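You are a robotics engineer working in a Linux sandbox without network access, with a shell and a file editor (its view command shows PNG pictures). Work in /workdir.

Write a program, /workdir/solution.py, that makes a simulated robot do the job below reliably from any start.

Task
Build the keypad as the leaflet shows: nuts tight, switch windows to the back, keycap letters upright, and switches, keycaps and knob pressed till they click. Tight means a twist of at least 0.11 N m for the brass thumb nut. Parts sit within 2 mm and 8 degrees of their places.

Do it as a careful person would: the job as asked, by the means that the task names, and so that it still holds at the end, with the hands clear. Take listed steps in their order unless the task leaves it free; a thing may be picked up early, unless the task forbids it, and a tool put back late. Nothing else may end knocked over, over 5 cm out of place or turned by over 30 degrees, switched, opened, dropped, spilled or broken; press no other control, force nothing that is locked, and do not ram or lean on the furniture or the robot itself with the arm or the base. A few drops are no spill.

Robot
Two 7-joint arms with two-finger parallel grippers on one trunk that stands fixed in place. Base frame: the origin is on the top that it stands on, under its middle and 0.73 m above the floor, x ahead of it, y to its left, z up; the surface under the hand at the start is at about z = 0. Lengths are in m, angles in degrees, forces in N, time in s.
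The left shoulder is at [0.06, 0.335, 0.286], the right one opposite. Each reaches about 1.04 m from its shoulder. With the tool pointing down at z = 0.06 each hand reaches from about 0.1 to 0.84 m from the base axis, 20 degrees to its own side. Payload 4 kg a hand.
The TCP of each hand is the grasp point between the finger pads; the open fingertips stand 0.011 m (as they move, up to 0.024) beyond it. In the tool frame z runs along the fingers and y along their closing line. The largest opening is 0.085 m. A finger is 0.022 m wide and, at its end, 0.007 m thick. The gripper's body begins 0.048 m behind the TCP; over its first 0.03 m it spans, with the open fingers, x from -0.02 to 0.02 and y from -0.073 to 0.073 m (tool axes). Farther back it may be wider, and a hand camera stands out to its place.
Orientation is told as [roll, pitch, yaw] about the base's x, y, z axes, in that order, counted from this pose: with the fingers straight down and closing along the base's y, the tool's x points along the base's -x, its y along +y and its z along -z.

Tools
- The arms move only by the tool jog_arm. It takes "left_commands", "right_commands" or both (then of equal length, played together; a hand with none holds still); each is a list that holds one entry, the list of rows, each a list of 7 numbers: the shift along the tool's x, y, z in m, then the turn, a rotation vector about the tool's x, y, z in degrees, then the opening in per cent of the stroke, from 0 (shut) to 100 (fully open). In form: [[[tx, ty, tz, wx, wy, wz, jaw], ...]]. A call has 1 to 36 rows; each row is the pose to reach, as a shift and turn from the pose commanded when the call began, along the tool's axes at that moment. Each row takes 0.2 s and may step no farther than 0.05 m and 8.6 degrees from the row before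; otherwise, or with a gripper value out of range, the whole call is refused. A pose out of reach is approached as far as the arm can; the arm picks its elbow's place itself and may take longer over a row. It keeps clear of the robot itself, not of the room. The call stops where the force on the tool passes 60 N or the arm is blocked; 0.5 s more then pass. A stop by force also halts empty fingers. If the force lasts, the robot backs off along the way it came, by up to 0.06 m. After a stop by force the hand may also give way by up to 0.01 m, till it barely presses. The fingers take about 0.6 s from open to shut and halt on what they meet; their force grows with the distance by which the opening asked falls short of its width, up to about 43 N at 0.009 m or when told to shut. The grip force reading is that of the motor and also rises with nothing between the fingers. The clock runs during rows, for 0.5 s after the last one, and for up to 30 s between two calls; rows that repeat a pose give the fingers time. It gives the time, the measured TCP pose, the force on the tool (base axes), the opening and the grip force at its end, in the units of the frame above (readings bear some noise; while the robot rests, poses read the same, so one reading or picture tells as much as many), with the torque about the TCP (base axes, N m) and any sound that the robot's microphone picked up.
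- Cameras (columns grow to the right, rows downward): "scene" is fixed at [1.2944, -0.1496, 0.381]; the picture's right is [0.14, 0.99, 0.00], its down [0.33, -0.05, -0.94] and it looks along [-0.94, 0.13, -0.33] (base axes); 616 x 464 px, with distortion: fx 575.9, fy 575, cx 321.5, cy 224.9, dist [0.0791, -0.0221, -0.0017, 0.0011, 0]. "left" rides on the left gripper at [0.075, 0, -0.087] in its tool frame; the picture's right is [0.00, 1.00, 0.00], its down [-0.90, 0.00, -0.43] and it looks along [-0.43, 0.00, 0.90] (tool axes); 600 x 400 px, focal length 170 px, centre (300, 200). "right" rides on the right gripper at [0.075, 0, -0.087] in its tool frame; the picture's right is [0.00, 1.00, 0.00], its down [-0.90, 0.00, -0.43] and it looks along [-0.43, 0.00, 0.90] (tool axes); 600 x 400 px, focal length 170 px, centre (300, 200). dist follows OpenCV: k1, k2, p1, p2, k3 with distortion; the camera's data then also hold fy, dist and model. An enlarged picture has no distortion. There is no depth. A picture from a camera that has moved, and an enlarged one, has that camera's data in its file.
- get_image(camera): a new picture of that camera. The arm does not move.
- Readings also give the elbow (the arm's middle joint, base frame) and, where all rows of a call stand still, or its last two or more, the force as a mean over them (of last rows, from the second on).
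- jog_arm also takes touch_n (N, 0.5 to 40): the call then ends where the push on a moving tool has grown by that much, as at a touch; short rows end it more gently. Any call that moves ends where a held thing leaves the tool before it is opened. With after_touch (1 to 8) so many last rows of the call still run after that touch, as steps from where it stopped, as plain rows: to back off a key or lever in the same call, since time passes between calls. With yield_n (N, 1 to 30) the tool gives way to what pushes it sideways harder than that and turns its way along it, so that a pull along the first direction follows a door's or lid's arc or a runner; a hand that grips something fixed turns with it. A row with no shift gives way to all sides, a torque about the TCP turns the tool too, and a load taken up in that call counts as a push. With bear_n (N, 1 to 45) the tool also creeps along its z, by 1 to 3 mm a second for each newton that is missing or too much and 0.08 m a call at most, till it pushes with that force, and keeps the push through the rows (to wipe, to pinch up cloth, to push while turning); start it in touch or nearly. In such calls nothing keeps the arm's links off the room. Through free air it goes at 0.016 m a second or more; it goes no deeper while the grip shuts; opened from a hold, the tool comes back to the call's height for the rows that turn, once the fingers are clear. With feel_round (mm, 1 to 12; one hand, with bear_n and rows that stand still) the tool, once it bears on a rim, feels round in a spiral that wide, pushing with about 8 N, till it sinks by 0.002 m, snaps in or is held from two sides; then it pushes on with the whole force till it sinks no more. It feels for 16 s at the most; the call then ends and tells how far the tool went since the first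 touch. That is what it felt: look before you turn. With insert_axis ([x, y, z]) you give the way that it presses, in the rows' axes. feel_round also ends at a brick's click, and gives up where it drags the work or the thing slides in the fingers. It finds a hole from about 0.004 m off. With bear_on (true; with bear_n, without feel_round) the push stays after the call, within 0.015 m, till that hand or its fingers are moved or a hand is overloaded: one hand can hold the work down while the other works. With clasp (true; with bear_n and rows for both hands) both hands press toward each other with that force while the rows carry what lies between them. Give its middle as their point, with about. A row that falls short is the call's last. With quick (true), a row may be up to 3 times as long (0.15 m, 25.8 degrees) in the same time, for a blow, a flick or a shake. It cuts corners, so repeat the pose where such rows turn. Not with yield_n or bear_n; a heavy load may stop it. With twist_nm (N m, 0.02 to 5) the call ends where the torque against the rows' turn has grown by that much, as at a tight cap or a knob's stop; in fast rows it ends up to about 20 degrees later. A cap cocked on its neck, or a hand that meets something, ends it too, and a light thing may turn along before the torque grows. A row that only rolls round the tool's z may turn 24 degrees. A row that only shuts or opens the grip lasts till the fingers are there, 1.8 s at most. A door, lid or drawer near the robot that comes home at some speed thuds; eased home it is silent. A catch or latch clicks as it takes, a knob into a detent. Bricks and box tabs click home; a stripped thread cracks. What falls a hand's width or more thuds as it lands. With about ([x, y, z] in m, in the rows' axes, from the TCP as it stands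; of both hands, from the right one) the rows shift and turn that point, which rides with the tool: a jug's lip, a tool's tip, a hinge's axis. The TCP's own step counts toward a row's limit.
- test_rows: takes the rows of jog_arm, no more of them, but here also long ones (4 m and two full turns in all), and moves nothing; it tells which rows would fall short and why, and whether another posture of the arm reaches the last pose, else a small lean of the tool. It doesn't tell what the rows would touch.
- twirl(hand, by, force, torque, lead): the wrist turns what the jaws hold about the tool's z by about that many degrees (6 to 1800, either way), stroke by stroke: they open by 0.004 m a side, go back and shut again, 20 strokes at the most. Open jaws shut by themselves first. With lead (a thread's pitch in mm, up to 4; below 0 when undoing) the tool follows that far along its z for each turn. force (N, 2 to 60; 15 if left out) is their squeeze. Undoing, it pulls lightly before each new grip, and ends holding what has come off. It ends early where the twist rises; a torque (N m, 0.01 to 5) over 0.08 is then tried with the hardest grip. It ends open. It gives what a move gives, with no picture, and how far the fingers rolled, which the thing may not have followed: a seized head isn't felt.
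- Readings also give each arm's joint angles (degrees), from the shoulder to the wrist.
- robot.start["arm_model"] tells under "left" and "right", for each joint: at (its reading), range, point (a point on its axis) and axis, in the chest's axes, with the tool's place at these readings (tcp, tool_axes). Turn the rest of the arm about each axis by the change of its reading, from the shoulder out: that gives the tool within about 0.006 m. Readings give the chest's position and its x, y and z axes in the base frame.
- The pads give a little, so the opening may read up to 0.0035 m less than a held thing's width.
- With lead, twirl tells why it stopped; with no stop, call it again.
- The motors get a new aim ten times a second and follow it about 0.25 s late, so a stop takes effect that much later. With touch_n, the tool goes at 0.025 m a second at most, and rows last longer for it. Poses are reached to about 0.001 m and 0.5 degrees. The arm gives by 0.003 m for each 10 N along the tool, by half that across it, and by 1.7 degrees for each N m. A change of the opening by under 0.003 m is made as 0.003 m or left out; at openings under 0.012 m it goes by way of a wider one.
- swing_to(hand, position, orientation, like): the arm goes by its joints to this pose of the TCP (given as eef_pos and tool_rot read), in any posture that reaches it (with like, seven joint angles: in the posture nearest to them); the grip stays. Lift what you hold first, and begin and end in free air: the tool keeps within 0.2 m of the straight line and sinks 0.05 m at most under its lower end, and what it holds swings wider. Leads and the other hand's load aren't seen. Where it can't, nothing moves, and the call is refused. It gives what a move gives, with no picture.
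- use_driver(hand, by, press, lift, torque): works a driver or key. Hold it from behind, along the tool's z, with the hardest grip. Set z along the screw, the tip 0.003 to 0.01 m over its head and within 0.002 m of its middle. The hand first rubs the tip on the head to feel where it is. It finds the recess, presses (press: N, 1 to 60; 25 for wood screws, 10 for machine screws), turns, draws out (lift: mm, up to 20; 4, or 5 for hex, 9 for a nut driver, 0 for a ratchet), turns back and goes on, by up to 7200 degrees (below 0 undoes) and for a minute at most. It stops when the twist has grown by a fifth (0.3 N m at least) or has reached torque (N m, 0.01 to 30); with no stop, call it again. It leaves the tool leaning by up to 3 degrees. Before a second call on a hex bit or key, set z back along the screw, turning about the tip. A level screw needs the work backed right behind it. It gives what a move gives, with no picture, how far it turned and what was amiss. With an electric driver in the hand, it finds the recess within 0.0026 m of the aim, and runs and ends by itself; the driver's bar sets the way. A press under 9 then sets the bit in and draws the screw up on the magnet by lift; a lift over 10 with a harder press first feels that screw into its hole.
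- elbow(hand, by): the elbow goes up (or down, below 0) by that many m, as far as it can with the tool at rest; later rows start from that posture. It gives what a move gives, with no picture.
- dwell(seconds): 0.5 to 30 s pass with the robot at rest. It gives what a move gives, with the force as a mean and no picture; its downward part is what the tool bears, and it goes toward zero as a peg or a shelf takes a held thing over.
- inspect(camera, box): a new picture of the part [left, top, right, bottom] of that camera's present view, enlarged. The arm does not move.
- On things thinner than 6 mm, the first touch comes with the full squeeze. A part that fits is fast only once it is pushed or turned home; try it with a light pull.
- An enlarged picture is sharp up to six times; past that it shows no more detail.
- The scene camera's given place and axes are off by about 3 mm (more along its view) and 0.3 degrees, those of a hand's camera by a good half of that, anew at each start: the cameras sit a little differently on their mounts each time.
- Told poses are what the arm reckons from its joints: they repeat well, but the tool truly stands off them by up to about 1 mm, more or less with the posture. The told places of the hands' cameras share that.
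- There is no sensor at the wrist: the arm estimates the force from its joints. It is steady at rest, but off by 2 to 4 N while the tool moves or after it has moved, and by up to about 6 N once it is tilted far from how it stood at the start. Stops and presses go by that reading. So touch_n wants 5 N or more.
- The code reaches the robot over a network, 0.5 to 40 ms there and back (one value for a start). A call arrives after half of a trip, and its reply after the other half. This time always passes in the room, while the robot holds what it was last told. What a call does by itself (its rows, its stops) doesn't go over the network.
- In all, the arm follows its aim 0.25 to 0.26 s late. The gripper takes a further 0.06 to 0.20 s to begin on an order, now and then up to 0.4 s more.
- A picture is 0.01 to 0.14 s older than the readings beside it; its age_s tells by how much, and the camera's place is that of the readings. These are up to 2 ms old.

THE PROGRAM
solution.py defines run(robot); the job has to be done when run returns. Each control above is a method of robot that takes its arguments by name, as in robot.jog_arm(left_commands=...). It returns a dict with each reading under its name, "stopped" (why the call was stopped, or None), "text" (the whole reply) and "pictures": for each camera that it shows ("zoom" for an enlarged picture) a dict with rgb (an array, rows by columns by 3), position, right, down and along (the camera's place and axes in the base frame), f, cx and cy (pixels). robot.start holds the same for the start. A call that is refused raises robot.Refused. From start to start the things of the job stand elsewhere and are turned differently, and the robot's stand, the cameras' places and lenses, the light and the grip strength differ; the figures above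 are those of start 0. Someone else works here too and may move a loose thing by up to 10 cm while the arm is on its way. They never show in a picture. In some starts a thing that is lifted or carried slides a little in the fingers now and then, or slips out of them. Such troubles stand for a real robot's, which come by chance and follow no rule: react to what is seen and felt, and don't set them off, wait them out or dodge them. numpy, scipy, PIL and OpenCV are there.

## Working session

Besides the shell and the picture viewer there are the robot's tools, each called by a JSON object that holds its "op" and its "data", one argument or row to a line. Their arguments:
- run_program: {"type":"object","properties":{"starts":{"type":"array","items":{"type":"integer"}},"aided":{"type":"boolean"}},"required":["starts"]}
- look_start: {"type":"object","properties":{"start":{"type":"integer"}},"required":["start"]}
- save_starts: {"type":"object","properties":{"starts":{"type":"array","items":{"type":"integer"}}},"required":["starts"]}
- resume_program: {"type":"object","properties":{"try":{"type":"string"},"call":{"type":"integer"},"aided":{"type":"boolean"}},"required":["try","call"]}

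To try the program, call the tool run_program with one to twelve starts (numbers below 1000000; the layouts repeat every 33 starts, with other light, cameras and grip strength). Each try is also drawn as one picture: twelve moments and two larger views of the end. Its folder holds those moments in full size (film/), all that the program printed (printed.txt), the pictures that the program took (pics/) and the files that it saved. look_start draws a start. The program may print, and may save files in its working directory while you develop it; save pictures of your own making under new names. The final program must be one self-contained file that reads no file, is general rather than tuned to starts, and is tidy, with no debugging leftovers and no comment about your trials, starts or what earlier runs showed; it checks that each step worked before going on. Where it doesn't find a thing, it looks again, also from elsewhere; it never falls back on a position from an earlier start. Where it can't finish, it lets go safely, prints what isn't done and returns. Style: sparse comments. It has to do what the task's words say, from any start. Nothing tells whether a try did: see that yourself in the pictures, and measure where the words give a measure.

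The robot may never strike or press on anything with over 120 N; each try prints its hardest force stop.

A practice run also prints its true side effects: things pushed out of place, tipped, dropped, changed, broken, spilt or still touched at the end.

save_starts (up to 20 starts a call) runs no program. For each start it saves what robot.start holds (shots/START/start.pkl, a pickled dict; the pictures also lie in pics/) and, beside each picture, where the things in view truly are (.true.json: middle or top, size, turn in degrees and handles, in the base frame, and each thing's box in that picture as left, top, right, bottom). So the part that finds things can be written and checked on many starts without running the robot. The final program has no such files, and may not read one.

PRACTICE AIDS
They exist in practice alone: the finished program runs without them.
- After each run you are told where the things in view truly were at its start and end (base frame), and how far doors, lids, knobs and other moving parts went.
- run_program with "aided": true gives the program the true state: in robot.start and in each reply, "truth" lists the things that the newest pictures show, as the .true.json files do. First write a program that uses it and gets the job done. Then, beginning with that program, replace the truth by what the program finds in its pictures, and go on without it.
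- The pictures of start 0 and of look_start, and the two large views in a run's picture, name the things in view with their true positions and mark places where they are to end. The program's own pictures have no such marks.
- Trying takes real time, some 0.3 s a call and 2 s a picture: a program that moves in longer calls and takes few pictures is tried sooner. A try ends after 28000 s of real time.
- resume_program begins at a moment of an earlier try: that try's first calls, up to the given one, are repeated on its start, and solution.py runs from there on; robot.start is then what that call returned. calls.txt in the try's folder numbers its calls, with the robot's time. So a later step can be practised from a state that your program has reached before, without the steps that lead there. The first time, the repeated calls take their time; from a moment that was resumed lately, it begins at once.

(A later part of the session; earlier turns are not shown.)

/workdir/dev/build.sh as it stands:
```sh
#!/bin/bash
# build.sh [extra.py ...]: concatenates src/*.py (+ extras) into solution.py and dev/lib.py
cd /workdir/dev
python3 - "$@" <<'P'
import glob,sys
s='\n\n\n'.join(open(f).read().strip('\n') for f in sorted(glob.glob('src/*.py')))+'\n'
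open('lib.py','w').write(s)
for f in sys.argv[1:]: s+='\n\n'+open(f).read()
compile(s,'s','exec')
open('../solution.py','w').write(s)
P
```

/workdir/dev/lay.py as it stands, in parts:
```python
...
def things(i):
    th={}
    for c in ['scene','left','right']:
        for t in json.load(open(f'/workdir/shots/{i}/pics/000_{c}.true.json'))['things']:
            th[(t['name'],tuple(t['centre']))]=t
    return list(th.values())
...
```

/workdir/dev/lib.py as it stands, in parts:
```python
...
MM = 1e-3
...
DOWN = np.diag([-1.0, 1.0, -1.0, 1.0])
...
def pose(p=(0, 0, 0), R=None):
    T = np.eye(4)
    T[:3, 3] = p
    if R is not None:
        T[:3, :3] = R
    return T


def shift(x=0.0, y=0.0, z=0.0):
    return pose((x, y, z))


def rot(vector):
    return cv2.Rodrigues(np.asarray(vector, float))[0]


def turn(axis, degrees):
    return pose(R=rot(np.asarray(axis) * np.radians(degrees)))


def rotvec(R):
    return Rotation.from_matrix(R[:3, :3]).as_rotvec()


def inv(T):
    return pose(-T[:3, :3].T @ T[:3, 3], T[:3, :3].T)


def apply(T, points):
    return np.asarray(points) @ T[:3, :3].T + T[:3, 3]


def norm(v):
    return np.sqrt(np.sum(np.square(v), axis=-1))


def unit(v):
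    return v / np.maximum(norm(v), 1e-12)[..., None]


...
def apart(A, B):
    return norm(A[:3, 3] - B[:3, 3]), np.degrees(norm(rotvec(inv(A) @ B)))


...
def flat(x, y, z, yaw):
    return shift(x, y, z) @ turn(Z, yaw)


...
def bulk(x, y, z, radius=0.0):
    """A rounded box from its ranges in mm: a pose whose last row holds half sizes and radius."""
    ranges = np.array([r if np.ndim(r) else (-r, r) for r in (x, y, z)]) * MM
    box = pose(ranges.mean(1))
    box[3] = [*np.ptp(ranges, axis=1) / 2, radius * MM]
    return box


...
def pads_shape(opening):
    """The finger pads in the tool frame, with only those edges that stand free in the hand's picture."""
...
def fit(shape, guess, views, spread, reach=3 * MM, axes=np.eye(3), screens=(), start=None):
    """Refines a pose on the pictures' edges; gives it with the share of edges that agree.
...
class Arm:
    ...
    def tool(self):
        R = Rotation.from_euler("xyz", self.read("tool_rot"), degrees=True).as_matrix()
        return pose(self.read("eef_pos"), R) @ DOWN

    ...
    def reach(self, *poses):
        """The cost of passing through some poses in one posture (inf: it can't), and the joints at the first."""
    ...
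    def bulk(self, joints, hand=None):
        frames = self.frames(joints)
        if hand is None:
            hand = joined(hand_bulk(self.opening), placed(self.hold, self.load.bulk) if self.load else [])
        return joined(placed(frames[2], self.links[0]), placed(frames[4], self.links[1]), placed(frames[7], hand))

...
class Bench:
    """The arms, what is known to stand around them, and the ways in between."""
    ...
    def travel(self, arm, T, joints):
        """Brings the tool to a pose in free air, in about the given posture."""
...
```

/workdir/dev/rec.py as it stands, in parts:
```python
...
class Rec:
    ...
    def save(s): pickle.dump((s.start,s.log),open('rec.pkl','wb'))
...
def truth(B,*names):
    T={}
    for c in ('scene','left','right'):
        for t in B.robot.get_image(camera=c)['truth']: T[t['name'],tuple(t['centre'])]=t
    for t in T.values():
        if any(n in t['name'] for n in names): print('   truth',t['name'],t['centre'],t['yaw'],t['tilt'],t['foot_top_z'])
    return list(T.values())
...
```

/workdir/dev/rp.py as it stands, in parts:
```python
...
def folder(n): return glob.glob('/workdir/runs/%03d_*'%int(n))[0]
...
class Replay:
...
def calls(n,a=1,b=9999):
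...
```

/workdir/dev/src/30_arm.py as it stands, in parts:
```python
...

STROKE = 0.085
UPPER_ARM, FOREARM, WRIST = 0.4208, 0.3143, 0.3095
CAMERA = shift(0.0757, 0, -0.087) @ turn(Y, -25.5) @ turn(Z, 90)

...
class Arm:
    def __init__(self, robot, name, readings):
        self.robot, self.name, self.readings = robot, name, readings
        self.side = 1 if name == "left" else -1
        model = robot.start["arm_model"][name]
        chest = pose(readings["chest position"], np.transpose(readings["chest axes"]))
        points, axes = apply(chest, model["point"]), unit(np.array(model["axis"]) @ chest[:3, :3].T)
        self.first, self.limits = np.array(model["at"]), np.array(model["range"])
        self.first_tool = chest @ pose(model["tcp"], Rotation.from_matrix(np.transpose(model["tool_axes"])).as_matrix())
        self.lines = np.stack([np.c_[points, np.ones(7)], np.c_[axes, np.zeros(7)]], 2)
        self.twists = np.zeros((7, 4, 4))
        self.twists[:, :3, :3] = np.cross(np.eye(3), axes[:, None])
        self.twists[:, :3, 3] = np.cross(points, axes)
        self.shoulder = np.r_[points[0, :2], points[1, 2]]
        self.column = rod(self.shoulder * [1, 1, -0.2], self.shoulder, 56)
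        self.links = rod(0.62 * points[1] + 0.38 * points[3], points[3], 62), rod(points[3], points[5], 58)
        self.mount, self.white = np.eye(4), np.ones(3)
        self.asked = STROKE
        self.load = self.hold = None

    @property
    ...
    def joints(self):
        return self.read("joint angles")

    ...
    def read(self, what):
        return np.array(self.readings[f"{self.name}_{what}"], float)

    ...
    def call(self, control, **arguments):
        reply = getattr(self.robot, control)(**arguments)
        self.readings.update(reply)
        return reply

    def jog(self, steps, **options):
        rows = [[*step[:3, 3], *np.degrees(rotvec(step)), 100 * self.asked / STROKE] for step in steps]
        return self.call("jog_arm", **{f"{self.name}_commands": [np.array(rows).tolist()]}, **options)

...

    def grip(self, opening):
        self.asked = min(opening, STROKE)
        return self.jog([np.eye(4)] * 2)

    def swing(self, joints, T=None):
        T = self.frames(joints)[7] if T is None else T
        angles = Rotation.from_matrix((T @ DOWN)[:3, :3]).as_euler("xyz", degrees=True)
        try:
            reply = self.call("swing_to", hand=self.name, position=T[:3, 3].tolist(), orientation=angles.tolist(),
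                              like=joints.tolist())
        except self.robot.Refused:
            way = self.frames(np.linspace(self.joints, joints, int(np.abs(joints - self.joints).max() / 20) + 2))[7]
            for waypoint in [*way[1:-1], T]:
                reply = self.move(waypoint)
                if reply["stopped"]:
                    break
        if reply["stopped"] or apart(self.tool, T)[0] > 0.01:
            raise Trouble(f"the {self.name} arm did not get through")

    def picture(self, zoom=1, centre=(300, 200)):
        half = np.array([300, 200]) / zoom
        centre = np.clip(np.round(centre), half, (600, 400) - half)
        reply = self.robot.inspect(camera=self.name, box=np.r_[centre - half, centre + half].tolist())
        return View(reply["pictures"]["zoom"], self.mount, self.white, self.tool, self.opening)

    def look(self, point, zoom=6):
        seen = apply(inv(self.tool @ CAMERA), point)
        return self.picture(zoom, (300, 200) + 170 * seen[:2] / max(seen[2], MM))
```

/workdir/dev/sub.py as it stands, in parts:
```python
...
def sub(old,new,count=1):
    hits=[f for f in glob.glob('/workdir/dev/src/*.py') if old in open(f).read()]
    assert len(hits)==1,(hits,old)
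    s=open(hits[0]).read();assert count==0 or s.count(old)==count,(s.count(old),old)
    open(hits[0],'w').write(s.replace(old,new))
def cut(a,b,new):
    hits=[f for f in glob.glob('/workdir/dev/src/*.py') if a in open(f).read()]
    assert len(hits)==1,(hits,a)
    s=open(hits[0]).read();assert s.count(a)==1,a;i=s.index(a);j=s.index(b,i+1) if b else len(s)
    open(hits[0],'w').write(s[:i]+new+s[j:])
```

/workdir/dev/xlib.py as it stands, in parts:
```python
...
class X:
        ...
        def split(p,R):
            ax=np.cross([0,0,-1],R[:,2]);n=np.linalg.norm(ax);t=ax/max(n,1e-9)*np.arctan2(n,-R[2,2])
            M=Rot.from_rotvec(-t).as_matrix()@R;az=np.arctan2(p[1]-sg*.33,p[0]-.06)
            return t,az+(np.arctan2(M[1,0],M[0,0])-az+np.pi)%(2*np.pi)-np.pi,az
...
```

```bash
cd /workdir/dev && cat x1.py rec.py rp.py lay.py mont.py sub.py
```

```text
def calibrate(arm):
    arm.grip(STROKE)
    a=np.median(arm.picture().rgb[40:220,200:400].reshape(-1,3),0);arm.white=a/a.mean()
    view=arm.look(apply(arm.tool,[0,0,-.005]),3);view.free[:]=1
    T,agree=fit(pads_shape(.0851),arm.tool,[view],(4,4,4,.2,.2,.2),5*MM)
    arm.mount=inv(view.told)@arm.tool@inv(T)@view.place
    print('mount',arm.mount[:3,3]/MM,np.degrees(rotvec(arm.mount)),agree)
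def setup(robot):
    B=Bench(Rec(robot))
    for a in B.arms: calibrate(a)
    T=truth(B)
    for p in B.parts:
        t=[t for t in T if t['name']==tname(p)]
        if t: t=t[p.name=='right nut'];p.at=flat(*t['centre'][:2],t['foot_top_z'][0],t['yaw'])
        else: print('no',p.name)
    return B
def views(a,p,T):
    if p.small: return [a.look(apply(T,p.shape.middle))]
    return [a.look(apply(T,p.shape.middle+X*x),4) for x in (-.065,0,.065)]
def measure(a,p):
    T,ag=fit(p.shape,p.at,views(a,p,p.at),(5,5,.5,.2,.2,5));print('meas',p.name,T[:3,3]/MM,'%.2f'%heading(T),'d',(T-p.at)[:3,3]/MM,'%.2f'%ag);p.at=T
def inhand(a):
    p=a.load;T0=a.tool@a.hold
    T,ag=fit(p.shape,T0,views(a,p,T0),(2,2,1,3,5,3),axes=a.tool[:3,:3]);H=inv(a.tool)@T
    print('inhand',p.name,(apply(H,p.shape.middle)-apply(a.hold,p.shape.middle))/MM,np.degrees(rotvec(H@inv(a.hold))),'%.2f'%ag);a.hold=H
def pick(B,a,p,G,w,gap=.004):
    up=shift(z=.055);tw=p.twins;S=B.base.at@p.seat
    c=[(a.reach(up@p.at@t@g,p.at@t@g)[0]+a.reach(S@tw@g)[0].min(),i,j) for i,g in enumerate(G) for j,t in enumerate(tw)]
    _,i,j=min(c);G=G[i];p.at=p.at@tw[j];T=p.at@G
    B.travel(a,up@T,a.reach(up@T,T)[1]);measure(a,p);T=p.at@G
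    a.grip(w+2*gap);a.move(shift(z=.008)@T);a.settle(T);show(a,'at');a.grip(max(w-.012,0));show(a,'grip')
    a.load,a.hold,p.at=p,inv(a.tool)@p.at,None
    a.move(up@T,.01);inhand(a)
def over(B,a,h,side=0):
    p=a.load;S=B.base.at@p.seat;T=S@p.twins@inv(a.hold);c,q=a.reach(shift(z=.04)@T,T);j=c.argmin()
    B.travel(a,pose(S[:3,1]*side+.04*Z)@T[j],q[j])
    return lambda h: shift(z=h)@B.base.at@p.seat@p.twins[j]@inv(a.hold)
def base(B,a):
    p=B.base;scr=[(a.load.shape,a.tool@a.hold)] if a.load else []
    top=[q for q in B.parts[:3] if q.mounted or q is p][-1]
    T,ag=fit(top.shape,p.at@top.seat,views(a,top,p.at@top.seat),(3,3,.5,.2,.2,2),screens=scr);T=T@inv(top.seat)
    print('base by',top.name,T[:3,3]/MM,'%.2f'%heading(T),'%.2f'%ag);p.at=T
def release(B,a,gap=.003):
    p=a.load;a.grip(a.opening+2*gap+.001);a.load=None;a.move(shift(z=.05)@a.tool,.01);p.at=B.base.at@p.seat;p.mounted=True
def G(x,y,z,w,yaws): return [shift(x*MM,y*MM,z*MM+fingertip(w))@turn(Z,a)@DOWN for a in yaws]
import pickle,time,traceback
np.set_printoptions(precision=2,suppress=True,linewidth=200)
class Rec:
    def __init__(s,r): s.r=r;s.start=r.start;s.Refused=r.Refused;s.log=[];s.n=0
    def __getattr__(s,n):
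        f=getattr(s.r,n)
        def g(**k):
            s.n+=1
            try: r=f(**k)
            except s.Refused as e: s.log.append((n,k,str(e)));raise
            s.log.append((n,k,{**r,'pictures':{c:{a:b for a,b in p.items() if a!='rgb'} for c,p in r.get('pictures',{}).items()}}));s.last=r
            return r
        return g
    def save(s): pickle.dump((s.start,s.log),open('rec.pkl','wb'))
def show(a,tag=''):
    r=a.readings
    extra=[l for l in r['text'].split('\n') if not l.startswith(('left_','right_','chest','clock','left joints allow','right joints allow'))]
    print(tag,'#%d'%a.robot.n,'t',r['clock'],a.tool[:3,3]/MM,'F',a.read('contact_force'),'w %.1f'%(a.opening/MM),a.read('grasp_force'),[e[:200].split(": the force on the tool ch")[0] for e in extra])
def truth(B,*names):
    T={}
    for c in ('scene','left','right'):
        for t in B.robot.get_image(camera=c)['truth']: T[t['name'],tuple(t['centre'])]=t
    for t in T.values():
        if any(n in t['name'] for n in names): print('   truth',t['name'],t['centre'],t['yaw'],t['tilt'],t['foot_top_z'])
    return list(T.values())
NAMES={'base':'keypad base','board':'keypad circuit board','plate':'switch plate','nut':'brass thumb nut','knob':'volume knob'}
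def tname(p): return NAMES.get(p.kind) or p.name.replace('switch','key switch')
import pickle,glob,cv2,numpy as np,os,sys
np.set_printoptions(precision=2,suppress=True,linewidth=200)
def folder(n): return glob.glob('/workdir/runs/%03d_*'%int(n))[0]
class End(BaseException): pass
class Replay:
    class Refused(Exception): pass
    def __init__(s,n,strict=True):
        s.d=folder(n);s.start,s.log=pickle.load(open(s.d+'/rec.pkl','rb'));s.n=0;s.strict=strict
        files=sorted((f for f in glob.glob(s.d+'/pics/*.png') if not os.path.basename(f).startswith('000_')),key=lambda f:int(os.path.basename(f).split('_')[0]))
        idx=[i for i,(n,k,r) in enumerate(s.log) if not isinstance(r,str) and r['pictures']]
        s.files=dict(zip(idx,files))
        if len(idx)!=len(files): print('pictures',len(idx),'files',len(files))
    def reply(s,i):
        r=s.log[i][2]
        return {**r,'pictures':{c:{**p,'rgb':cv2.imread(s.files[i])[...,::-1].copy()} for c,p in r['pictures'].items()}}
    def __getattr__(s,name):
        def g(**k):
            if s.n>=len(s.log): raise End('end of log')
            n,k0,r=s.log[s.n]
            if n!=name: raise End(f'diverged at {s.n+1}: {name} vs {n}')
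            s.n+=1
            if isinstance(r,str): raise s.Refused(r)
            return s.reply(s.n-1)
        return g
def calls(n,a=1,b=9999):
    R=Replay(n)
    for i,(name,k,r) in enumerate(R.log,1):
        if not a<=i<=b: continue
        if i-1 in R.files: print(i,os.path.basename(R.files[i-1]),k['camera'][0],end=' | ');continue
        h=k.get('hand') or ('left' if 'left_commands' in k else 'right')
        if isinstance(r,str): print('\n',i,name,'REFUSED',r,{a:np.round(b,3) if a!='hand' else b for a,b in k.items()});continue
        extra=[l[:200] for l in r['text'].split('\n') if not l.startswith(('left_','right_','chest','clock','left joints allow','right joints allow'))]
        arg=np.round(r[h+'_joint angles']) if name=='swing_to' else np.round(np.array(k[h+'_commands'][0][-1])*[1e3,1e3,1e3,1,1,1,.85],1) if name=='jog_arm' else ''
        print(i,name[:5],h[0],r['clock'],arg,*[f'{a}={b}' for a,b in k.items() if np.ndim(b)==0 and a!='hand'],'->',np.array(r[h+'_eef_pos'])*1e3,'F',r[h+'_contact_force'],'w%.1f'%(r[h+'_gripper_width']*1e3),*extra)
if __name__=='__main__': calls(*map(int,sys.argv[1:]))
import pickle,json,cv2,numpy as np
def things(i):
    th={}
    for c in ['scene','left','right']:
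        for t in json.load(open(f'/workdir/shots/{i}/pics/000_{c}.true.json'))['things']:
            th[(t['name'],tuple(t['centre']))]=t
    return list(th.values())
if __name__=='__main__':
  ims=[]
  for i in range(33):
    T=things(i); s=pickle.load(open(f'shots/{i}/start.pkl','rb'))
    print(i,len(T),'|',[(t['name'].replace('keypad ','').replace('key ',''),t['tilt'],t['centre']) for t in T if t['tilt']>1 or (t['foot_top_z'][0]>0.002 and 'plate' not in t['name']) or ('plate' in t['name'] and t['foot_top_z'][0]<0.015)], set(t['name'] for t in T)-set(t['name'] for t in things(0)))
    im=np.full((500,600,3),255,np.uint8);S=450
    P=lambda x,y:(int(300-y*S),int(450-x*S))
    for p in [(0,0),(.06,.33),(.06,-.33)]: cv2.circle(im,P(*p),int(.047*S),(150,150,150),-1)
    for h in ['left','right']: cv2.drawMarker(im,P(*s[h+'_eef_pos'][:2]),(0,0,0))
    col={'yellow':(0,200,220),'red':(0,0,255),'green':(0,180,0),'blue':(255,0,0),'purple':(200,0,160),'brass':(0,110,160),'volume':(128,128,128)}
    for t in T:
        c=col.get(t['name'].split()[0],(0,0,0))
        if 'circuit' in t['name']: c=(0,140,0)
        if 'plate' in t['name']: c=(200,150,150)
        a=np.radians(t['yaw']);R=np.array([[np.cos(a),-np.sin(a)],[np.sin(a),np.cos(a)]])
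        q=[P(*(np.array(t['centre'][:2])+R@(np.array(t['size'][:2])/2*k))) for k in [(1,1),(1,-1),(-1,-1),(-1,1)]]
        if 'keycap' in t['name']: cv2.fillPoly(im,[np.array(q)],c)
        else: cv2.polylines(im,[np.array(q)],True,c,1)
        if t['size'][0]>.1: cv2.line(im,P(*t['centre'][:2]),P(*(np.array(t['centre'][:2])+R@[0,.04])),c,1)
        if t['tilt']>1: cv2.putText(im,str(t['tilt']),q[0],0,.4,(0,0,0))
    cv2.putText(im,str(i),(10,30),0,1,(0,0,0),2);cv2.rectangle(im,(0,0),(599,499),(0,0,0))
    ims.append(im)
  ims+= [ims[0]*0]*3
  for k in range(4): cv2.imwrite(f'/tmp/l{k}.png',np.vstack([np.hstack(ims[k*9+j*3:k*9+j*3+3]) for j in range(3)]))
import sys,cv2,numpy as np
def mont(ims,out='/tmp/m.png',cols=3,size=None,labels=None):
    ims=[cv2.imread(i) if isinstance(i,str) else i for i in ims]
    if size: ims=[cv2.resize(i,None,fx=size/max(i.shape[:2]),fy=size/max(i.shape[:2]),interpolation=cv2.INTER_AREA) for i in ims]
    h=max(i.shape[0] for i in ims);w=max(i.shape[1] for i in ims)
    cols=min(cols,len(ims))
    M=np.zeros((h*((len(ims)+cols-1)//cols),w*cols,3),np.uint8)
    for k,i in enumerate(ims):
        if i.ndim==2: i=cv2.cvtColor(i,cv2.COLOR_GRAY2BGR)
        M[k//cols*h:k//cols*h+i.shape[0],k%cols*w:k%cols*w+i.shape[1]]=i
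        if labels:
            cv2.putText(M,labels[k],(k%cols*w+3,k//cols*h+14),0,.45,(0,0,0),3);cv2.putText(M,labels[k],(k%cols*w+3,k//cols*h+14),0,.45,(0,255,255),1)
    cv2.imwrite(out,M)
if __name__=='__main__':
    f=sys.argv[3:]
    mont(f,cols=int(sys.argv[1]),size=int(sys.argv[2]) or None,labels=[x.split('/')[-1][:-4] for x in f])
import glob
def sub(old,new,count=1):
    hits=[f for f in glob.glob('/workdir/dev/src/*.py') if old in open(f).read()]
    assert len(hits)==1,(hits,old)
    s=open(hits[0]).read();assert count==0 or s.count(old)==count,(s.count(old),old)
    open(hits[0],'w').write(s.replace(old,new))
def cut(a,b,new):
    hits=[f for f in glob.glob('/workdir/dev/src/*.py') if a in open(f).read()]
    assert len(hits)==1,(hits,a)
    s=open(hits[0]).read();assert s.count(a)==1,a;i=s.index(a);j=s.index(b,i+1) if b else len(s)
    open(hits[0],'w').write(s[:i]+new+s[j:])
```

```bash
cd /workdir && ls runs; ls runs/020*/ runs/020*/pics | head -30; python3 dev/mont.py 2 0 shots/0/pics/000_scene.png shots/0/pics/000_left.png shots/0/pics/000_right.png shots/7/pics/000_left.png; python3 -c "
import json;print(json.dumps(json.load(open('shots/0/pics/000_left.true.json'))['things'][:3]))"
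```

```text
003_start2
004_start2
005_start6
006_start6
007_start6
008_start39
009_start39
010_start15
011_start39
012_start39
013_start31
014_start31
015_start31
016_start31
017_start31
018_start31
019_start31
020_start31
runs/020_start31/:
calls.txt
film
film.png
pics
printed.txt
rec.pkl
solution.py

runs/020_start31/pics:
162_zoom.json
162_zoom.png
163_zoom.json
163_zoom.png
166_zoom.json
166_zoom.png
175_zoom.json
175_zoom.png
178_zoom.json
178_zoom.png
179_zoom.json
179_zoom.png
180_zoom.json
180_zoom.png
181_zoom.json
181_zoom.png
188_zoom.json
188_zoom.png
189_scene.json
189_scene.png
[{"name": "keypad base", "centre": [0.442, -0.014, 0.016], "size": [0.18, 0.056, 0.031], "yaw": -15.0, "tilt": 0, "foot_top_z": [0.0, 0.031], "box": [209, 109, 246, 204]}, {"name": "keypad circuit board", "centre": [0.089, -0.128, 0.018], "size": [0.176, 0.052, 0.02], "yaw": 26.0, "tilt": 5, "foot_top_z": [0.0, 0.037]}, {"name": "switch plate", "centre": [0.204, 0.035, 0.019], "size": [0.176, 0.052, 0.005], "yaw": 11.0, "tilt": 0, "foot_top_z": [0.016, 0.021], "box": [210, 0, 263, 73]}]
```

View /tmp/m.png

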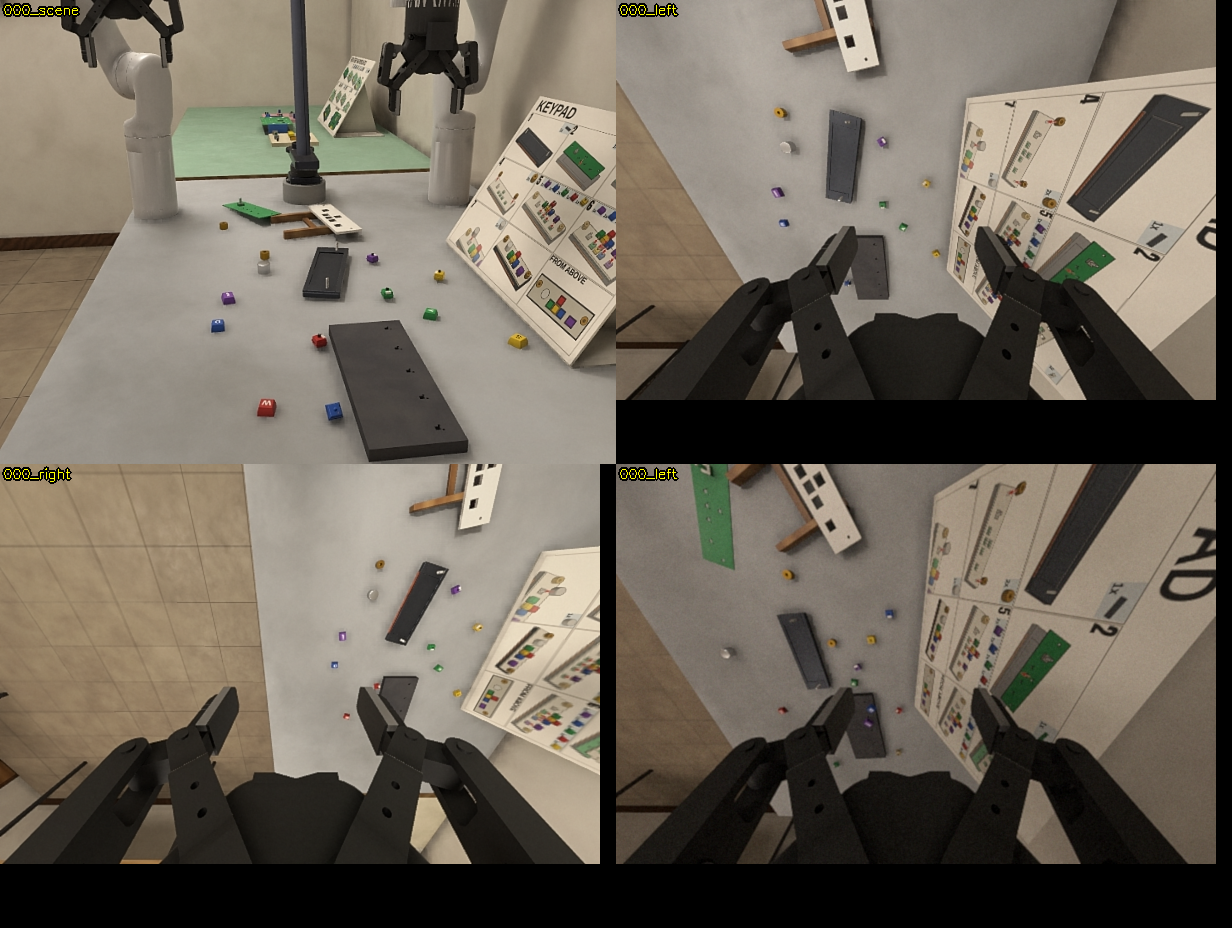

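```bash
cd /workdir/dev && python3 - <<'E'
from sub import *
sub("""        self.asked = STROKE
        self.load = self.hold = None
""","""        self.aim, self.asked = self.tool, STROKE
        self.load = self.hold = None
""")
cut("    def jog(self, steps, **options):","    def grip(self, opening):",'''    def jog(self, poses, **options):
        """Rows count from the pose last commanded, so that pose is kept in aim."""
        steps = [inv(self.aim) @ T for T in poses]
        rows = [[*step[:3, 3], *np.degrees(rotvec(step)), 100 * self.asked / STROKE] for step in steps]
        reply = self.call("jog_arm", **{f"{self.name}_commands": [np.round(rows, 6).tolist()]}, **options)
        way = self.aim[:3, 2] if "bear_n" in options else unit((poses[-1] - self.aim)[:3, 3])
        self.aim = poses[-1]
        if reply["stopped"] or "bear_n" in options:
            self.aim = pose(way * (way @ (self.tool - self.aim)[:3, 3] + GIVE * options.get("bear_n", 0))) @ self.aim
        off, turned = apart(self.aim, self.tool)
        if off > 2.5 * MM + GIVE * norm(self.read("contact_force")) or turned > 3:
            self.aim = self.tool
        return reply

    def move(self, T, pace=0.02, **options):
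        """A straight move; pace is the length of a row."""
        way = inv(self.aim) @ T
        rows = int(np.clip(np.ceil(max(norm(way[:3, 3]) / pace, np.degrees(norm(rotvec(way))) / 6)), 1, 36))
        return self.jog([self.aim @ pose(way[:3, 3] * u, rot(rotvec(way) * u)) for u in np.arange(1, rows + 1) / rows],
                        **options)

    def roll(self, degrees, pace=20, **options):
        rows = int(np.ceil(abs(degrees) / pace))
        return self.jog([self.aim @ turn(Z, degrees * k / rows) for k in range(1, rows + 1)], **options)

''')
sub("        return self.jog([np.eye(4)] * 2)","        return self.jog([self.aim] * 2)")
sub("""                              like=joints.tolist())
""","""                              like=joints.tolist())
            self.aim = self.tool if reply["stopped"] else T
""")
sub("STROKE = 0.085\n","STROKE = 0.085\nGIVE = 0.3 * MM\n")
open('src/30_arm.py','a').write('''
    def calibrate(self):
        """White balance from the table, and the camera's seat from where it sees the finger pads."""
        self.grip(STROKE)
        table = np.median(self.picture(3, (300, 100)).rgb, axis=(0, 1))
        self.white = table / table.mean()
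        view = self.look(apply(self.tool, -5 * MM * Z), 3)
        view.free[:] = 1
        pads, agreement = fit(pads_shape(STROKE + 0.1 * MM), self.tool, [view], (4, 4, 4, 0.2, 0.2, 0.2), 5 * MM)
        if agreement > 0.5:
            self.mount = inv(view.told) @ self.tool @ inv(pads) @ view.place
''')
E
python3 - <<'E'
import pickle,numpy as np,cv2,json
np.set_printoptions(precision=2,suppress=True,linewidth=200)
import sys;sys.path.insert(0,'/workdir/dev')
from lay import things
print(cv2.imread('/workdir/runs/020_start31/pics/162_zoom.png').shape,open('/workdir/runs/020_start31/pics/162_zoom.json').read())
for i in range(33):
    s=pickle.load(open(f'/workdir/shots/{i}/start.pkl','rb'))
    T=things(i);L=[t for t in T if 'leaflet' in t['name']]
    if L:
        L=L[0];a=np.radians(L['yaw']);R=np.array([[np.cos(a),-np.sin(a)],[np.sin(a),np.cos(a)]])
        P=np.array([(np.array(t['centre'][:2])-L['centre'][:2])@R for t in T if t is not L])
        print(i,np.array(s['left_eef_pos']),np.array(s['right_eef_pos']),L['centre'][:2],L['yaw'],P.min(0),P.max(0),len(T))
    else: print(i,'none')
E
```

```text
(400, 600, 3) {"position": [0.351, -0.087, 0.3858], "right": [-0.3348, -0.9422, 0.0129], "down": [-0.8445, 0.3061, 0.4393], "along": [-0.4179, 0.1363, -0.8983], "f": 169.8, "cx": 300.0, "cy": 200.0, "age_s": 0.033}
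0 none
1 none
2 none
3 none
4 none
5 [ 0.54 -0.02  0.29] [ 0.41 -0.56  0.32] [0.572, -0.07] -89.0 [-0.24 -0.5 ] [ 0.49 -0.14] 16
6 none
7 none
8 none
9 none
10 [0.5  0.56 0.25] [0.38 0.01 0.27] [0.6, 0.07] -89.0 [-0.36 -0.52] [ 0.36 -0.13] 16
11 none
12 none
13 [0.4  0.49 0.34] [0.37 0.04 0.29] [0.595, 0.083] -88.0 [-0.39 -0.45] [ 0.33 -0.13] 16
14 none
15 [0.44 0.13 0.24] [ 0.52 -0.37  0.28] [0.547, -0.222] -94.0 [-0.44 -0.47] [ 0.24 -0.16] 16
16 none
17 none
18 none
19 none
20 none
21 none
22 none
23 none
24 none
25 none
26 none
27 none
28 none
29 [0.5  0.22 0.24] [ 0.44 -0.14  0.27] [0.495, -0.265] 175.0 [-0.28 -0.53] [ 0.31 -0.06] 16
30 [0.47 0.27 0.27] [ 0.44 -0.13  0.3 ] [0.477, -0.299] 180.0 [-0.31 -0.45] [ 0.38 -0.17] 16
31 none
32 [0.45 0.09 0.3 ] [ 0.47 -0.27  0.34] [0.55, 0.008] -91.0 [-0.39 -0.48] [ 0.45 -0.13] 16
```

```bash
cd /workdir/dev && cat > /tmp/x.py <<'E'
def run(robot):
    B=Bench(Rec(robot))
    try:
        B.fixtures['leaflet']=bulk((150,3000),3000,(0,280))
        order=sorted(B.arms,key=lambda a:a.side*a.tool[1,3])
        for a in order: a.move(shift(z=.36-a.tool[2,3])@a.tool,.03)
        for x,y,yaws in ((.25,.2,(0,90)),(.47,.16,(90,180))):
            for a in order:
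                T=[flat(x,a.side*y,.36,a.side*w)@DOWN for w in yaws]
                c,q=a.reach(*T);print(c,q)
                B.travel(a,T[0],q)
            for a in order:
                for k in (0,1):
                    if k: a.roll(-a.side*90)
                    for u in (150,450): a.picture(2,(u,112))
                if x>.4: a.calibrate();print(a.mount[:3,3]/MM,a.white)
        truth(B)
    except Exception: traceback.print_exc()
    B.robot.save()
E
bash build.sh rec.py /tmp/x.py; python3 - <<'E'
import pickle
from lib import *
np.set_printoptions(precision=2,suppress=True,linewidth=200)
class R: start=pickle.load(open('/workdir/shots/0/start.pkl','rb'))
B=Bench(R)
print(B.arms[0].limits.T)
for x,y,yaws in ((.25,.2,(0,90)),(.47,.16,(90,180))):
    for a in B.arms:
        T=[flat(x,a.side*y,.36,a.side*w)@DOWN for w in yaws]
        print(a.reach(*T),a.reach(T[1])[1],a.joints)
E
```

```text
[[-175. -126. -175.    2. -175. -117. -175.]
 [ 175.  126.  175.  145.  175.  117.  175.]]
(np.float64(0.6195264012837388), array([ 89.28, -16.35,  38.68, 106.62,  10.15,  86.34, 127.6 ])) [ 34.41 -11.35  -0.   106.62   0.    84.73  55.59] [ -2.9  23.7 -43.   91.   16.8  72.  136.8]
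(np.float64(0.621703512215879), array([ 89.26, -16.34,  38.73, 106.61,  10.16,  86.33, 127.67])) [ 34.35 -11.33   0.   106.61  -0.    84.72  55.65] [-41.1  31.4 -79.5  83.9  30.9  89.8 143.1]
(np.float64(0.0), array([22.54, 17.98,  0.  , 75.04,  0.  , 86.98, 67.46])) [ 22.54  17.98   0.    75.04   0.    86.98 -22.54] [ -2.9  23.7 -43.   91.   16.8  72.  136.8]
(np.float64(0.0), array([22.5 , 18.01, -0.  , 75.  , -0.  , 86.99, 67.5 ])) [ 22.5   18.01  -0.    75.    -0.    86.99 -22.5 ] [-41.1  31.4 -79.5  83.9  30.9  89.8 143.1]
```

{"op": "run_program", "data": {
  "starts": [0,1,2,3],
  "aided": true
}}

```text
start 0: the program ran to its end; ended at 7 s after 3 calls; force stops 0; side effects: none; picture: runs/021_start0/film.png
truly, at the start (base frame, m): keypad base middle [0.442, -0.014, 0.016], turned -15.0 degrees; keypad circuit board middle [0.089, -0.128, 0.018], turned 26.0 degrees; switch plate middle [0.204, 0.035, 0.019], turned 11.0 degrees; brass thumb nut middle [0.184, -0.185, 0.006], turned -55.0 degrees; brass thumb nut middle [0.353, -0.112, 0.006], turned -85.0 degrees; yellow key switch middle [0.489, 0.158, 0.009], turned 149.0 degrees; red key switch middle [0.661, -0.059, 0.009], turned 17.0 degrees; green key switch middle [0.541, 0.06, 0.009], turned -88.0 degrees; blue key switch middle [0.801, -0.065, 0.008], turned -170.0 degrees; purple key switch middle [0.403, 0.07, 0.009], turned 30.0 degrees; yellow keycap middle [0.69, 0.19, 0.005], turned -149.0 degrees; red keycap middle [0.78, -0.132, 0.005], turned -103.0 degrees; green keycap middle [0.605, 0.105, 0.005], turned 150.0 degrees; blue keycap middle [0.595, -0.187, 0.005], turned -89.0 degrees; purple keycap middle [0.513, -0.174, 0.005], turned -171.0 degrees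; volume knob middle [0.414, -0.116, 0.008], turned -126.0 degrees
truly, at the end (base frame, m): keypad base middle [0.442, -0.014, 0.016], turned -15.0 degrees; keypad circuit board middle [0.089, -0.128, 0.018], turned 26.0 degrees; switch plate middle [0.204, 0.035, 0.019], turned 11.0 degrees; brass thumb nut middle [0.184, -0.185, 0.006], turned -55.0 degrees; brass thumb nut middle [0.353, -0.112, 0.006], turned -85.0 degrees; yellow key switch middle [0.489, 0.158, 0.009], turned 149.0 degrees; red key switch middle [0.661, -0.059, 0.009], turned 17.0 degrees; green key switch middle [0.541, 0.06, 0.009], turned -88.0 degrees; blue key switch middle [0.801, -0.065, 0.008], turned -170.0 degrees; purple key switch middle [0.403, 0.07, 0.009], turned 30.0 degrees; yellow keycap middle [0.69, 0.19, 0.005], turned -149.0 degrees; red keycap middle [0.78, -0.132, 0.005], turned -103.0 degrees; green keycap middle [0.605, 0.105, 0.005], turned 150.0 degrees; blue keycap middle [0.595, -0.187, 0.005], turned -89.0 degrees; purple keycap middle [0.513, -0.174, 0.005], turned -171.0 degrees; volume knob middle [0.414, -0.116, 0.008], turned -126.0 degrees
0.6195264012837388 [ 89.28 -16.35  38.68 106.62  10.15  86.34 127.6 ]
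Traceback (most recent call last):
  File "solution.py", line 936, in run
    B.travel(a,T[0],q)
    ~~~~~~~~^^^^^^^^^^
  File "solution.py", line 874, in travel
    self.drive(arm, way[0], T)
    ~~~~~~~~~~^^^^^^^^^^^^^^^^
  File "solution.py", line 863, in drive
    arm.swing(joints, T if k == len(waypoints) else None)
    ~~~~~~~~~^^^^^^^^^^^^^^^^^^^^^^^^^^^^^^^^^^^^^^^^^^^^
  File "solution.py", line 753, in swing
    raise Trouble(f"the {self.name} arm did not get through")
<run_path>.Trouble: the left arm did not get through

start 1: the program ran to its end; ended at 7 s after 3 calls; force stops 0; side effects: none; picture: runs/021_start1/film.png
truly, at the start (base frame, m): keypad base middle [0.563, 0.108, 0.016], turned -167.0 degrees; keypad circuit board middle [0.697, 0.148, 0.01], turned 91.0 degrees; switch plate middle [0.785, -0.068, 0.019], turned 177.0 degrees; brass thumb nut middle [0.467, -0.006, 0.006], turned 124.0 degrees; brass thumb nut middle [0.523, 0.011, 0.006], turned -163.0 degrees; yellow key switch middle [0.428, -0.13, 0.009], turned -167.0 degrees; red key switch middle [0.441, 0.14, 0.009], turned 131.0 degrees; green key switch middle [0.543, -0.035, 0.009], turned 38.0 degrees; blue key switch middle [0.211, 0.082, 0.009], turned 108.0 degrees; purple key switch middle [0.613, 0.03, 0.009], turned -116.0 degrees; yellow keycap middle [0.497, -0.09, 0.005], turned -25.0 degrees; red keycap middle [0.285, -0.243, 0.005], turned -61.0 degrees; green keycap middle [0.556, -0.073, 0.005], turned 115.0 degrees; blue keycap middle [0.445, -0.027, 0.005], turned 114.0 degrees; purple keycap middle [0.389, 0.155, 0.005], turned -94.0 degrees; volume knob middle [0.589, -0.013, 0.008], turned 20.0 degrees
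truly, at the end (base frame, m): keypad base middle [0.563, 0.108, 0.016], turned -167.0 degrees; keypad circuit board middle [0.697, 0.148, 0.01], turned 91.0 degrees; switch plate middle [0.785, -0.068, 0.019], turned 177.0 degrees; brass thumb nut middle [0.467, -0.006, 0.006], turned 124.0 degrees; brass thumb nut middle [0.523, 0.011, 0.006], turned -163.0 degrees; yellow key switch middle [0.428, -0.13, 0.009], turned -167.0 degrees; red key switch middle [0.441, 0.14, 0.009], turned 131.0 degrees; green key switch middle [0.543, -0.035, 0.009], turned 38.0 degrees; blue key switch middle [0.211, 0.082, 0.009], turned 108.0 degrees; purple key switch middle [0.613, 0.03, 0.009], turned -116.0 degrees; yellow keycap middle [0.497, -0.09, 0.005], turned -25.0 degrees; red keycap middle [0.285, -0.243, 0.005], turned -61.0 degrees; green keycap middle [0.556, -0.073, 0.005], turned 115.0 degrees; blue keycap middle [0.445, -0.027, 0.005], turned 114.0 degrees; purple keycap middle [0.389, 0.155, 0.005], turned -94.0 degrees; volume knob middle [0.589, -0.013, 0.008], turned 20.0 degrees
0.621125537199258 [ 89.31 -16.34  38.73 106.61  10.16  86.33 127.61]
Traceback (most recent call last):
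  File "solution.py", line 936, in run
    B.travel(a,T[0],q)
    ~~~~~~~~^^^^^^^^^^
  File "solution.py", line 874, in travel
    self.drive(arm, way[0], T)
    ~~~~~~~~~~^^^^^^^^^^^^^^^^
  File "solution.py", line 863, in drive
    arm.swing(joints, T if k == len(waypoints) else None)
    ~~~~~~~~~^^^^^^^^^^^^^^^^^^^^^^^^^^^^^^^^^^^^^^^^^^^^
  File "solution.py", line 753, in swing
    raise Trouble(f"the {self.name} arm did not get through")
<run_path>.Trouble: the right arm did not get through

start 2: the program ran to its end; ended at 7 s after 3 calls; force stops 0; side effects: none; picture: runs/021_start2/film.png
truly, at the start (base frame, m): keypad base middle [0.617, -0.121, 0.016], turned 164.0 degrees; keypad circuit board middle [0.639, -0.017, 0.01], turned -176.0 degrees; switch plate middle [0.828, -0.14, 0.019], turned 178.0 degrees; brass thumb nut middle [0.841, 0.073, 0.006], turned -5.0 degrees; brass thumb nut middle [0.623, 0.087, 0.006], turned 3.0 degrees; yellow key switch middle [0.376, -0.156, 0.009], turned -8.0 degrees; red key switch middle [0.239, 0.116, 0.009], turned 20.0 degrees; green key switch middle [0.523, 0.126, 0.009], turned -41.0 degrees; blue key switch middle [0.5, 0.013, 0.009], turned 118.0 degrees; purple key switch middle [0.483, -0.111, 0.009], turned 65.0 degrees; yellow keycap middle [0.617, 0.158, 0.005], turned -2.0 degrees; red keycap middle [0.397, -0.114, 0.005], turned 58.0 degrees; green keycap middle [0.465, 0.078, 0.005], turned 141.0 degrees; blue keycap middle [0.281, -0.089, 0.005], turned -118.0 degrees; purple keycap middle [0.295, 0.158, 0.005], turned 91.0 degrees; volume knob middle [0.566, 0.125, 0.008], turned 64.0 degrees
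truly, at the end (base frame, m): keypad base middle [0.617, -0.121, 0.016], turned 164.0 degrees; keypad circuit board middle [0.639, -0.017, 0.01], turned -176.0 degrees; switch plate middle [0.828, -0.14, 0.019], turned 178.0 degrees; brass thumb nut middle [0.841, 0.073, 0.006], turned -5.0 degrees; brass thumb nut middle [0.623, 0.087, 0.006], turned 3.0 degrees; yellow key switch middle [0.376, -0.156, 0.009], turned -8.0 degrees; red key switch middle [0.239, 0.116, 0.009], turned 20.0 degrees; green key switch middle [0.523, 0.126, 0.009], turned -41.0 degrees; blue key switch middle [0.5, 0.013, 0.009], turned 118.0 degrees; purple key switch middle [0.483, -0.111, 0.009], turned 65.0 degrees; yellow keycap middle [0.617, 0.158, 0.005], turned -2.0 degrees; red keycap middle [0.397, -0.114, 0.005], turned 58.0 degrees; green keycap middle [0.465, 0.078, 0.005], turned 141.0 degrees; blue keycap middle [0.281, -0.089, 0.005], turned -118.0 degrees; purple keycap middle [0.295, 0.158, 0.005], turned 91.0 degrees; volume knob middle [0.566, 0.125, 0.008], turned 64.0 degrees
0.6203826709568385 [ 89.26 -16.34  38.7  106.6   10.15  86.35 127.63]
Traceback (most recent call last):
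  File "solution.py", line 936, in run
    B.travel(a,T[0],q)
    ~~~~~~~~^^^^^^^^^^
  File "solution.py", line 874, in travel
    self.drive(arm, way[0], T)
    ~~~~~~~~~~^^^^^^^^^^^^^^^^
  File "solution.py", line 863, in drive
    arm.swing(joints, T if k == len(waypoints) else None)
    ~~~~~~~~~^^^^^^^^^^^^^^^^^^^^^^^^^^^^^^^^^^^^^^^^^^^^
  File "solution.py", line 753, in swing
    raise Trouble(f"the {self.name} arm did not get through")
<run_path>.Trouble: the right arm did not get through

start 3: the program ran to its end; ended at 37 s after 35 calls; force stops 0; side effects: none; picture: runs/021_start3/film.png
truly, at the start (base frame, m): keypad base middle [0.098, 0.133, 0.016], turned -105.0 degrees; keypad circuit board middle [0.252, 0.178, 0.022], turned -69.0 degrees; switch plate middle [0.361, 0.245, 0.019], turned -73.0 degrees; brass thumb nut middle [0.311, 0.411, 0.006], turned -110.0 degrees; brass thumb nut middle [0.343, 0.113, 0.006], turned -43.0 degrees; yellow key switch middle [0.418, -0.384, 0.009], turned 125.0 degrees; red key switch middle [0.397, -0.275, 0.009], turned -41.0 degrees; green key switch middle [0.371, -0.042, 0.009], turned 2.0 degrees; blue key switch middle [0.246, -0.401, 0.009], turned 92.0 degrees; purple key switch middle [0.461, 0.063, 0.009], turned -169.0 degrees; yellow keycap middle [0.161, -0.077, 0.005], turned -175.0 degrees; red keycap middle [0.365, -0.08, 0.005], turned 161.0 degrees; green keycap middle [0.182, -0.188, 0.005], turned -50.0 degrees; blue keycap middle [0.383, 0.088, 0.005], turned -53.0 degrees; purple keycap middle [0.316, -0.057, 0.005], turned -71.0 degrees; volume knob middle [0.108, 0.268, 0.008], turned 82.0 degrees
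truly, at the end (base frame, m): keypad base middle [0.098, 0.133, 0.016], turned -105.0 degrees; keypad circuit board middle [0.252, 0.178, 0.022], turned -69.0 degrees; switch plate middle [0.361, 0.245, 0.019], turned -73.0 degrees; brass thumb nut middle [0.311, 0.411, 0.006], turned -110.0 degrees; brass thumb nut middle [0.343, 0.113, 0.006], turned -43.0 degrees; yellow key switch middle [0.418, -0.384, 0.009], turned 125.0 degrees; red key switch middle [0.397, -0.275, 0.009], turned -41.0 degrees; green key switch middle [0.371, -0.042, 0.009], turned 2.0 degrees; blue key switch middle [0.246, -0.401, 0.009], turned 92.0 degrees; purple key switch middle [0.461, 0.063, 0.009], turned -169.0 degrees; yellow keycap middle [0.161, -0.077, 0.005], turned -175.0 degrees; red keycap middle [0.365, -0.08, 0.005], turned 161.0 degrees; green keycap middle [0.182, -0.188, 0.005], turned -50.0 degrees; blue keycap middle [0.383, 0.088, 0.005], turned -53.0 degrees; purple keycap middle [0.316, -0.057, 0.005], turned -71.0 degrees; volume knob middle [0.108, 0.268, 0.008], turned 82.0 degrees
0.6205116521256796 [ 89.22 -16.35  38.69 106.6   10.15  86.35 127.67]
0.6247484165279331 [ 89.37 -16.31  38.83 106.56  10.17  86.34 127.66]
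0.0 [22.5  17.99 -0.   75.   -0.   87.01 67.5 ]
0.0 [22.52 18.04  0.   74.93  0.   87.03 67.48]
[-0.36  0.15  0.66] [1.09 1.01 0.89]
[ 0.88  2.34 -4.47] [1.06 1.02 0.92]
```

```bash
cd /workdir/dev && python3 - <<'E'
s=open('rp.py').read()
s=s.replace("def folder(n): return glob.glob('/workdir/runs/%03d_*'%int(n))[0]","""def folder(n):
    n=str(n)
    if '_' in n: a,b=n.split('_');return '/workdir/runs/%03d_start%s'%(int(a),b)
    return glob.glob('/workdir/runs/%03d_*'%int(n))[0]""").replace("calls(*map(int,sys.argv[1:]))","calls(sys.argv[1],*map(int,sys.argv[2:]))")
open('rp.py','w').write(s)
E
for k in 0 1 2; do python3 rp.py 21_$k; done; python3 rp.py 21_3 1 8; python3 -c "
from rp import *
R=Replay('21_0');print(R.log[2][1]);print(R.log[2][2]['text'])"; ls -l --time-style=full-iso ../runs/021_start*/rec.pkl
```

```text
1 jog_a l 2.7 [  0.    0.  -92.5   0.    0.    0.   85. ] -> [438.8 136.6 360.8] F [0.5, 0.1, -0.5] w85.3
2 jog_a r 3.5 [ -0.1   0.2 -19.    0.    0.    0.   85. ] -> [ 462.9 -285.   360.2] F [-1.0, 0.5, 0.8] w85.3
3 swing l 7.3 [ 70.  -9.  22. 102.  11.  86. 131.] -> [277.3 180.9 373.5] F [0.3, -0.7, -1.0] w85.3 the left upper arm leant on something, up to 52 N hardest press of base, trunk or arm so far: 50 N stops so far: 1 stopped (left hand): the arm was blocked (upper arm on something outside); the commanded pose is now the measured one
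1 jog_a r 2.1 [  0.    0.  -14.9   0.    0.    0.   85. ] -> [ 421.1 -184.4  360.2] F [0.0, 0.7, -0.6] w85.1
2 jog_a l 3.5 [  -0.1    0.1 -111.9    0.     0.     0.    85. ] -> [503.7 204.6 360.4] F [-1.2, -0.5, -0.8] w85.1
3 swing r 7.5 [ 64.  -9.  19. 103.  11.  86. 132.] -> [ 280.  -187.5  372.9] F [1.6, 0.3, 3.9] w85.1 the right upper arm leant on something, up to 50 N hardest press of base, trunk or arm so far: 43 N stops so far: 1 stopped (right hand): the arm was blocked (upper arm on something outside); the commanded pose is now the measured one
1 jog_a r 2.8 [  0.   -0.3 -97.7   0.    0.    0.   85. ] -> [ 434.2 -152.6  360. ] F [-0.1, 2.1, -1.5] w85.1
2 jog_a l 3.5 [ -0.1   0.  -20.1   0.    0.    0.   85. ] -> [433.2 153.1 360.8] F [-1.1, 0.3, -0.4] w85.1
3 swing r 7.2 [ 68.  -9.  21. 102.  11.  86. 132.] -> [ 279.1 -182.8  373.8] F [-0.3, 1.0, 1.0] w85.1 the right upper arm leant on something, up to 50 N hardest press of base, trunk or arm so far: 43 N stops so far: 1 stopped (right hand): the arm was blocked (upper arm on something outside); the commanded pose is now the measured one
1 jog_a r 2.5 [ -0.1   0.  -68.2   0.    0.    0.   85. ] -> [454.9 -66.  359.7] F [-0.5, -1.4, 0.2] w85.3
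2 jog_a l 3.8 [ -0.4  -0.2 -89.6   0.    0.    0.   85. ] -> [502.4 374.8 359.8] F [0.2, -0.2, 0.2] w85.3
3 swing r 7.2 [ 86. -17.  37. 108.  10.  86. 129.] -> [ 250.2 -200.1  359.8] F [-0.7, -1.5, 1.8] w85.3
4 swing l 22.5 [ 88. -18.  38. 108.  11.  86. 128.] -> [249.9 200.3 360. ] F [1.0, -2.1, 0.6] w85.3
5 007_zoom.png r | 6 008_zoom.png r | 7 jog_a r 24.4 [ 0.  0.  0.  0.  0. 90. 85.] -> [ 249.8 -199.3  359.8] F [-0.1, -0.6, -1.0] w85.3
8 010_zoom.png r | {'hand': 'left', 'position': [0.25, 0.2, 0.36], 'orientation': [0.0, 0.0, 0.0], 'like': [88.91240152711057, -17.530080312074926, 38.364757284097536, 107.61182616841383, 10.792284447886797, 86.36388615671449, 127.41439247807625]}
clock: 7.3
left_eef_pos: [0.2773, 0.1809, 0.3735]
left_tool_rot: [5.1, -5.4, 0.4]
left_contact_force: [0.3, -0.7, -1.0]
left_ft_torque: [-0.13, -0.15, -0.07]
left_gripper_width: 0.0853
left_grasp_force: 0.1
left_joint angles: [70.0, -8.9, 22.5, 102.2, 10.8, 86.3, 130.8]
left_elbow: [0.0442, 0.3909, 0.7019]
right_eef_pos: [0.4627, -0.285, 0.3598]
right_tool_rot: [0.0, -0.1, -0.1]
right_contact_force: [0.0, 0.2, 0.5]
right_ft_torque: [0.05, -0.29, -0.03]
right_gripper_width: 0.0853
right_grasp_force: 0.1
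right_joint angles: [-40.6, 30.6, -79.8, 80.8, 30.2, 92.7, 143.9]
right_elbow: [0.2118, -0.4739, 0.651]
the left upper arm leant on something, up to 52 N
chest position: [-0.0, 0.0001, 0.2858]
chest axes: [[1.0, 0.0, 0.0001], [0.0, 1.0, 0.0001], [-0.0001, -0.0001, 1.0]]
hardest press of base, trunk or arm so far: 50 N
stops so far: 1
stopped (left hand): the arm was blocked (upper arm on something outside); the commanded pose is now the measured one
-rw-r--r-- 1 agent agent 2318046 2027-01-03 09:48:55.982751466 +0000 ../runs/021_start0/rec.pkl
-rw-r--r-- 1 agent agent 2318028 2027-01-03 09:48:55.559155473 +0000 ../runs/021_start1/rec.pkl
-rw-r--r-- 1 agent agent 2318018 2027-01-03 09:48:55.541163926 +0000 ../runs/021_start2/rec.pkl
-rw-r--r-- 1 agent agent 2423718 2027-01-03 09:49:16.270025176 +0000 ../runs/021_start3/rec.pkl
```

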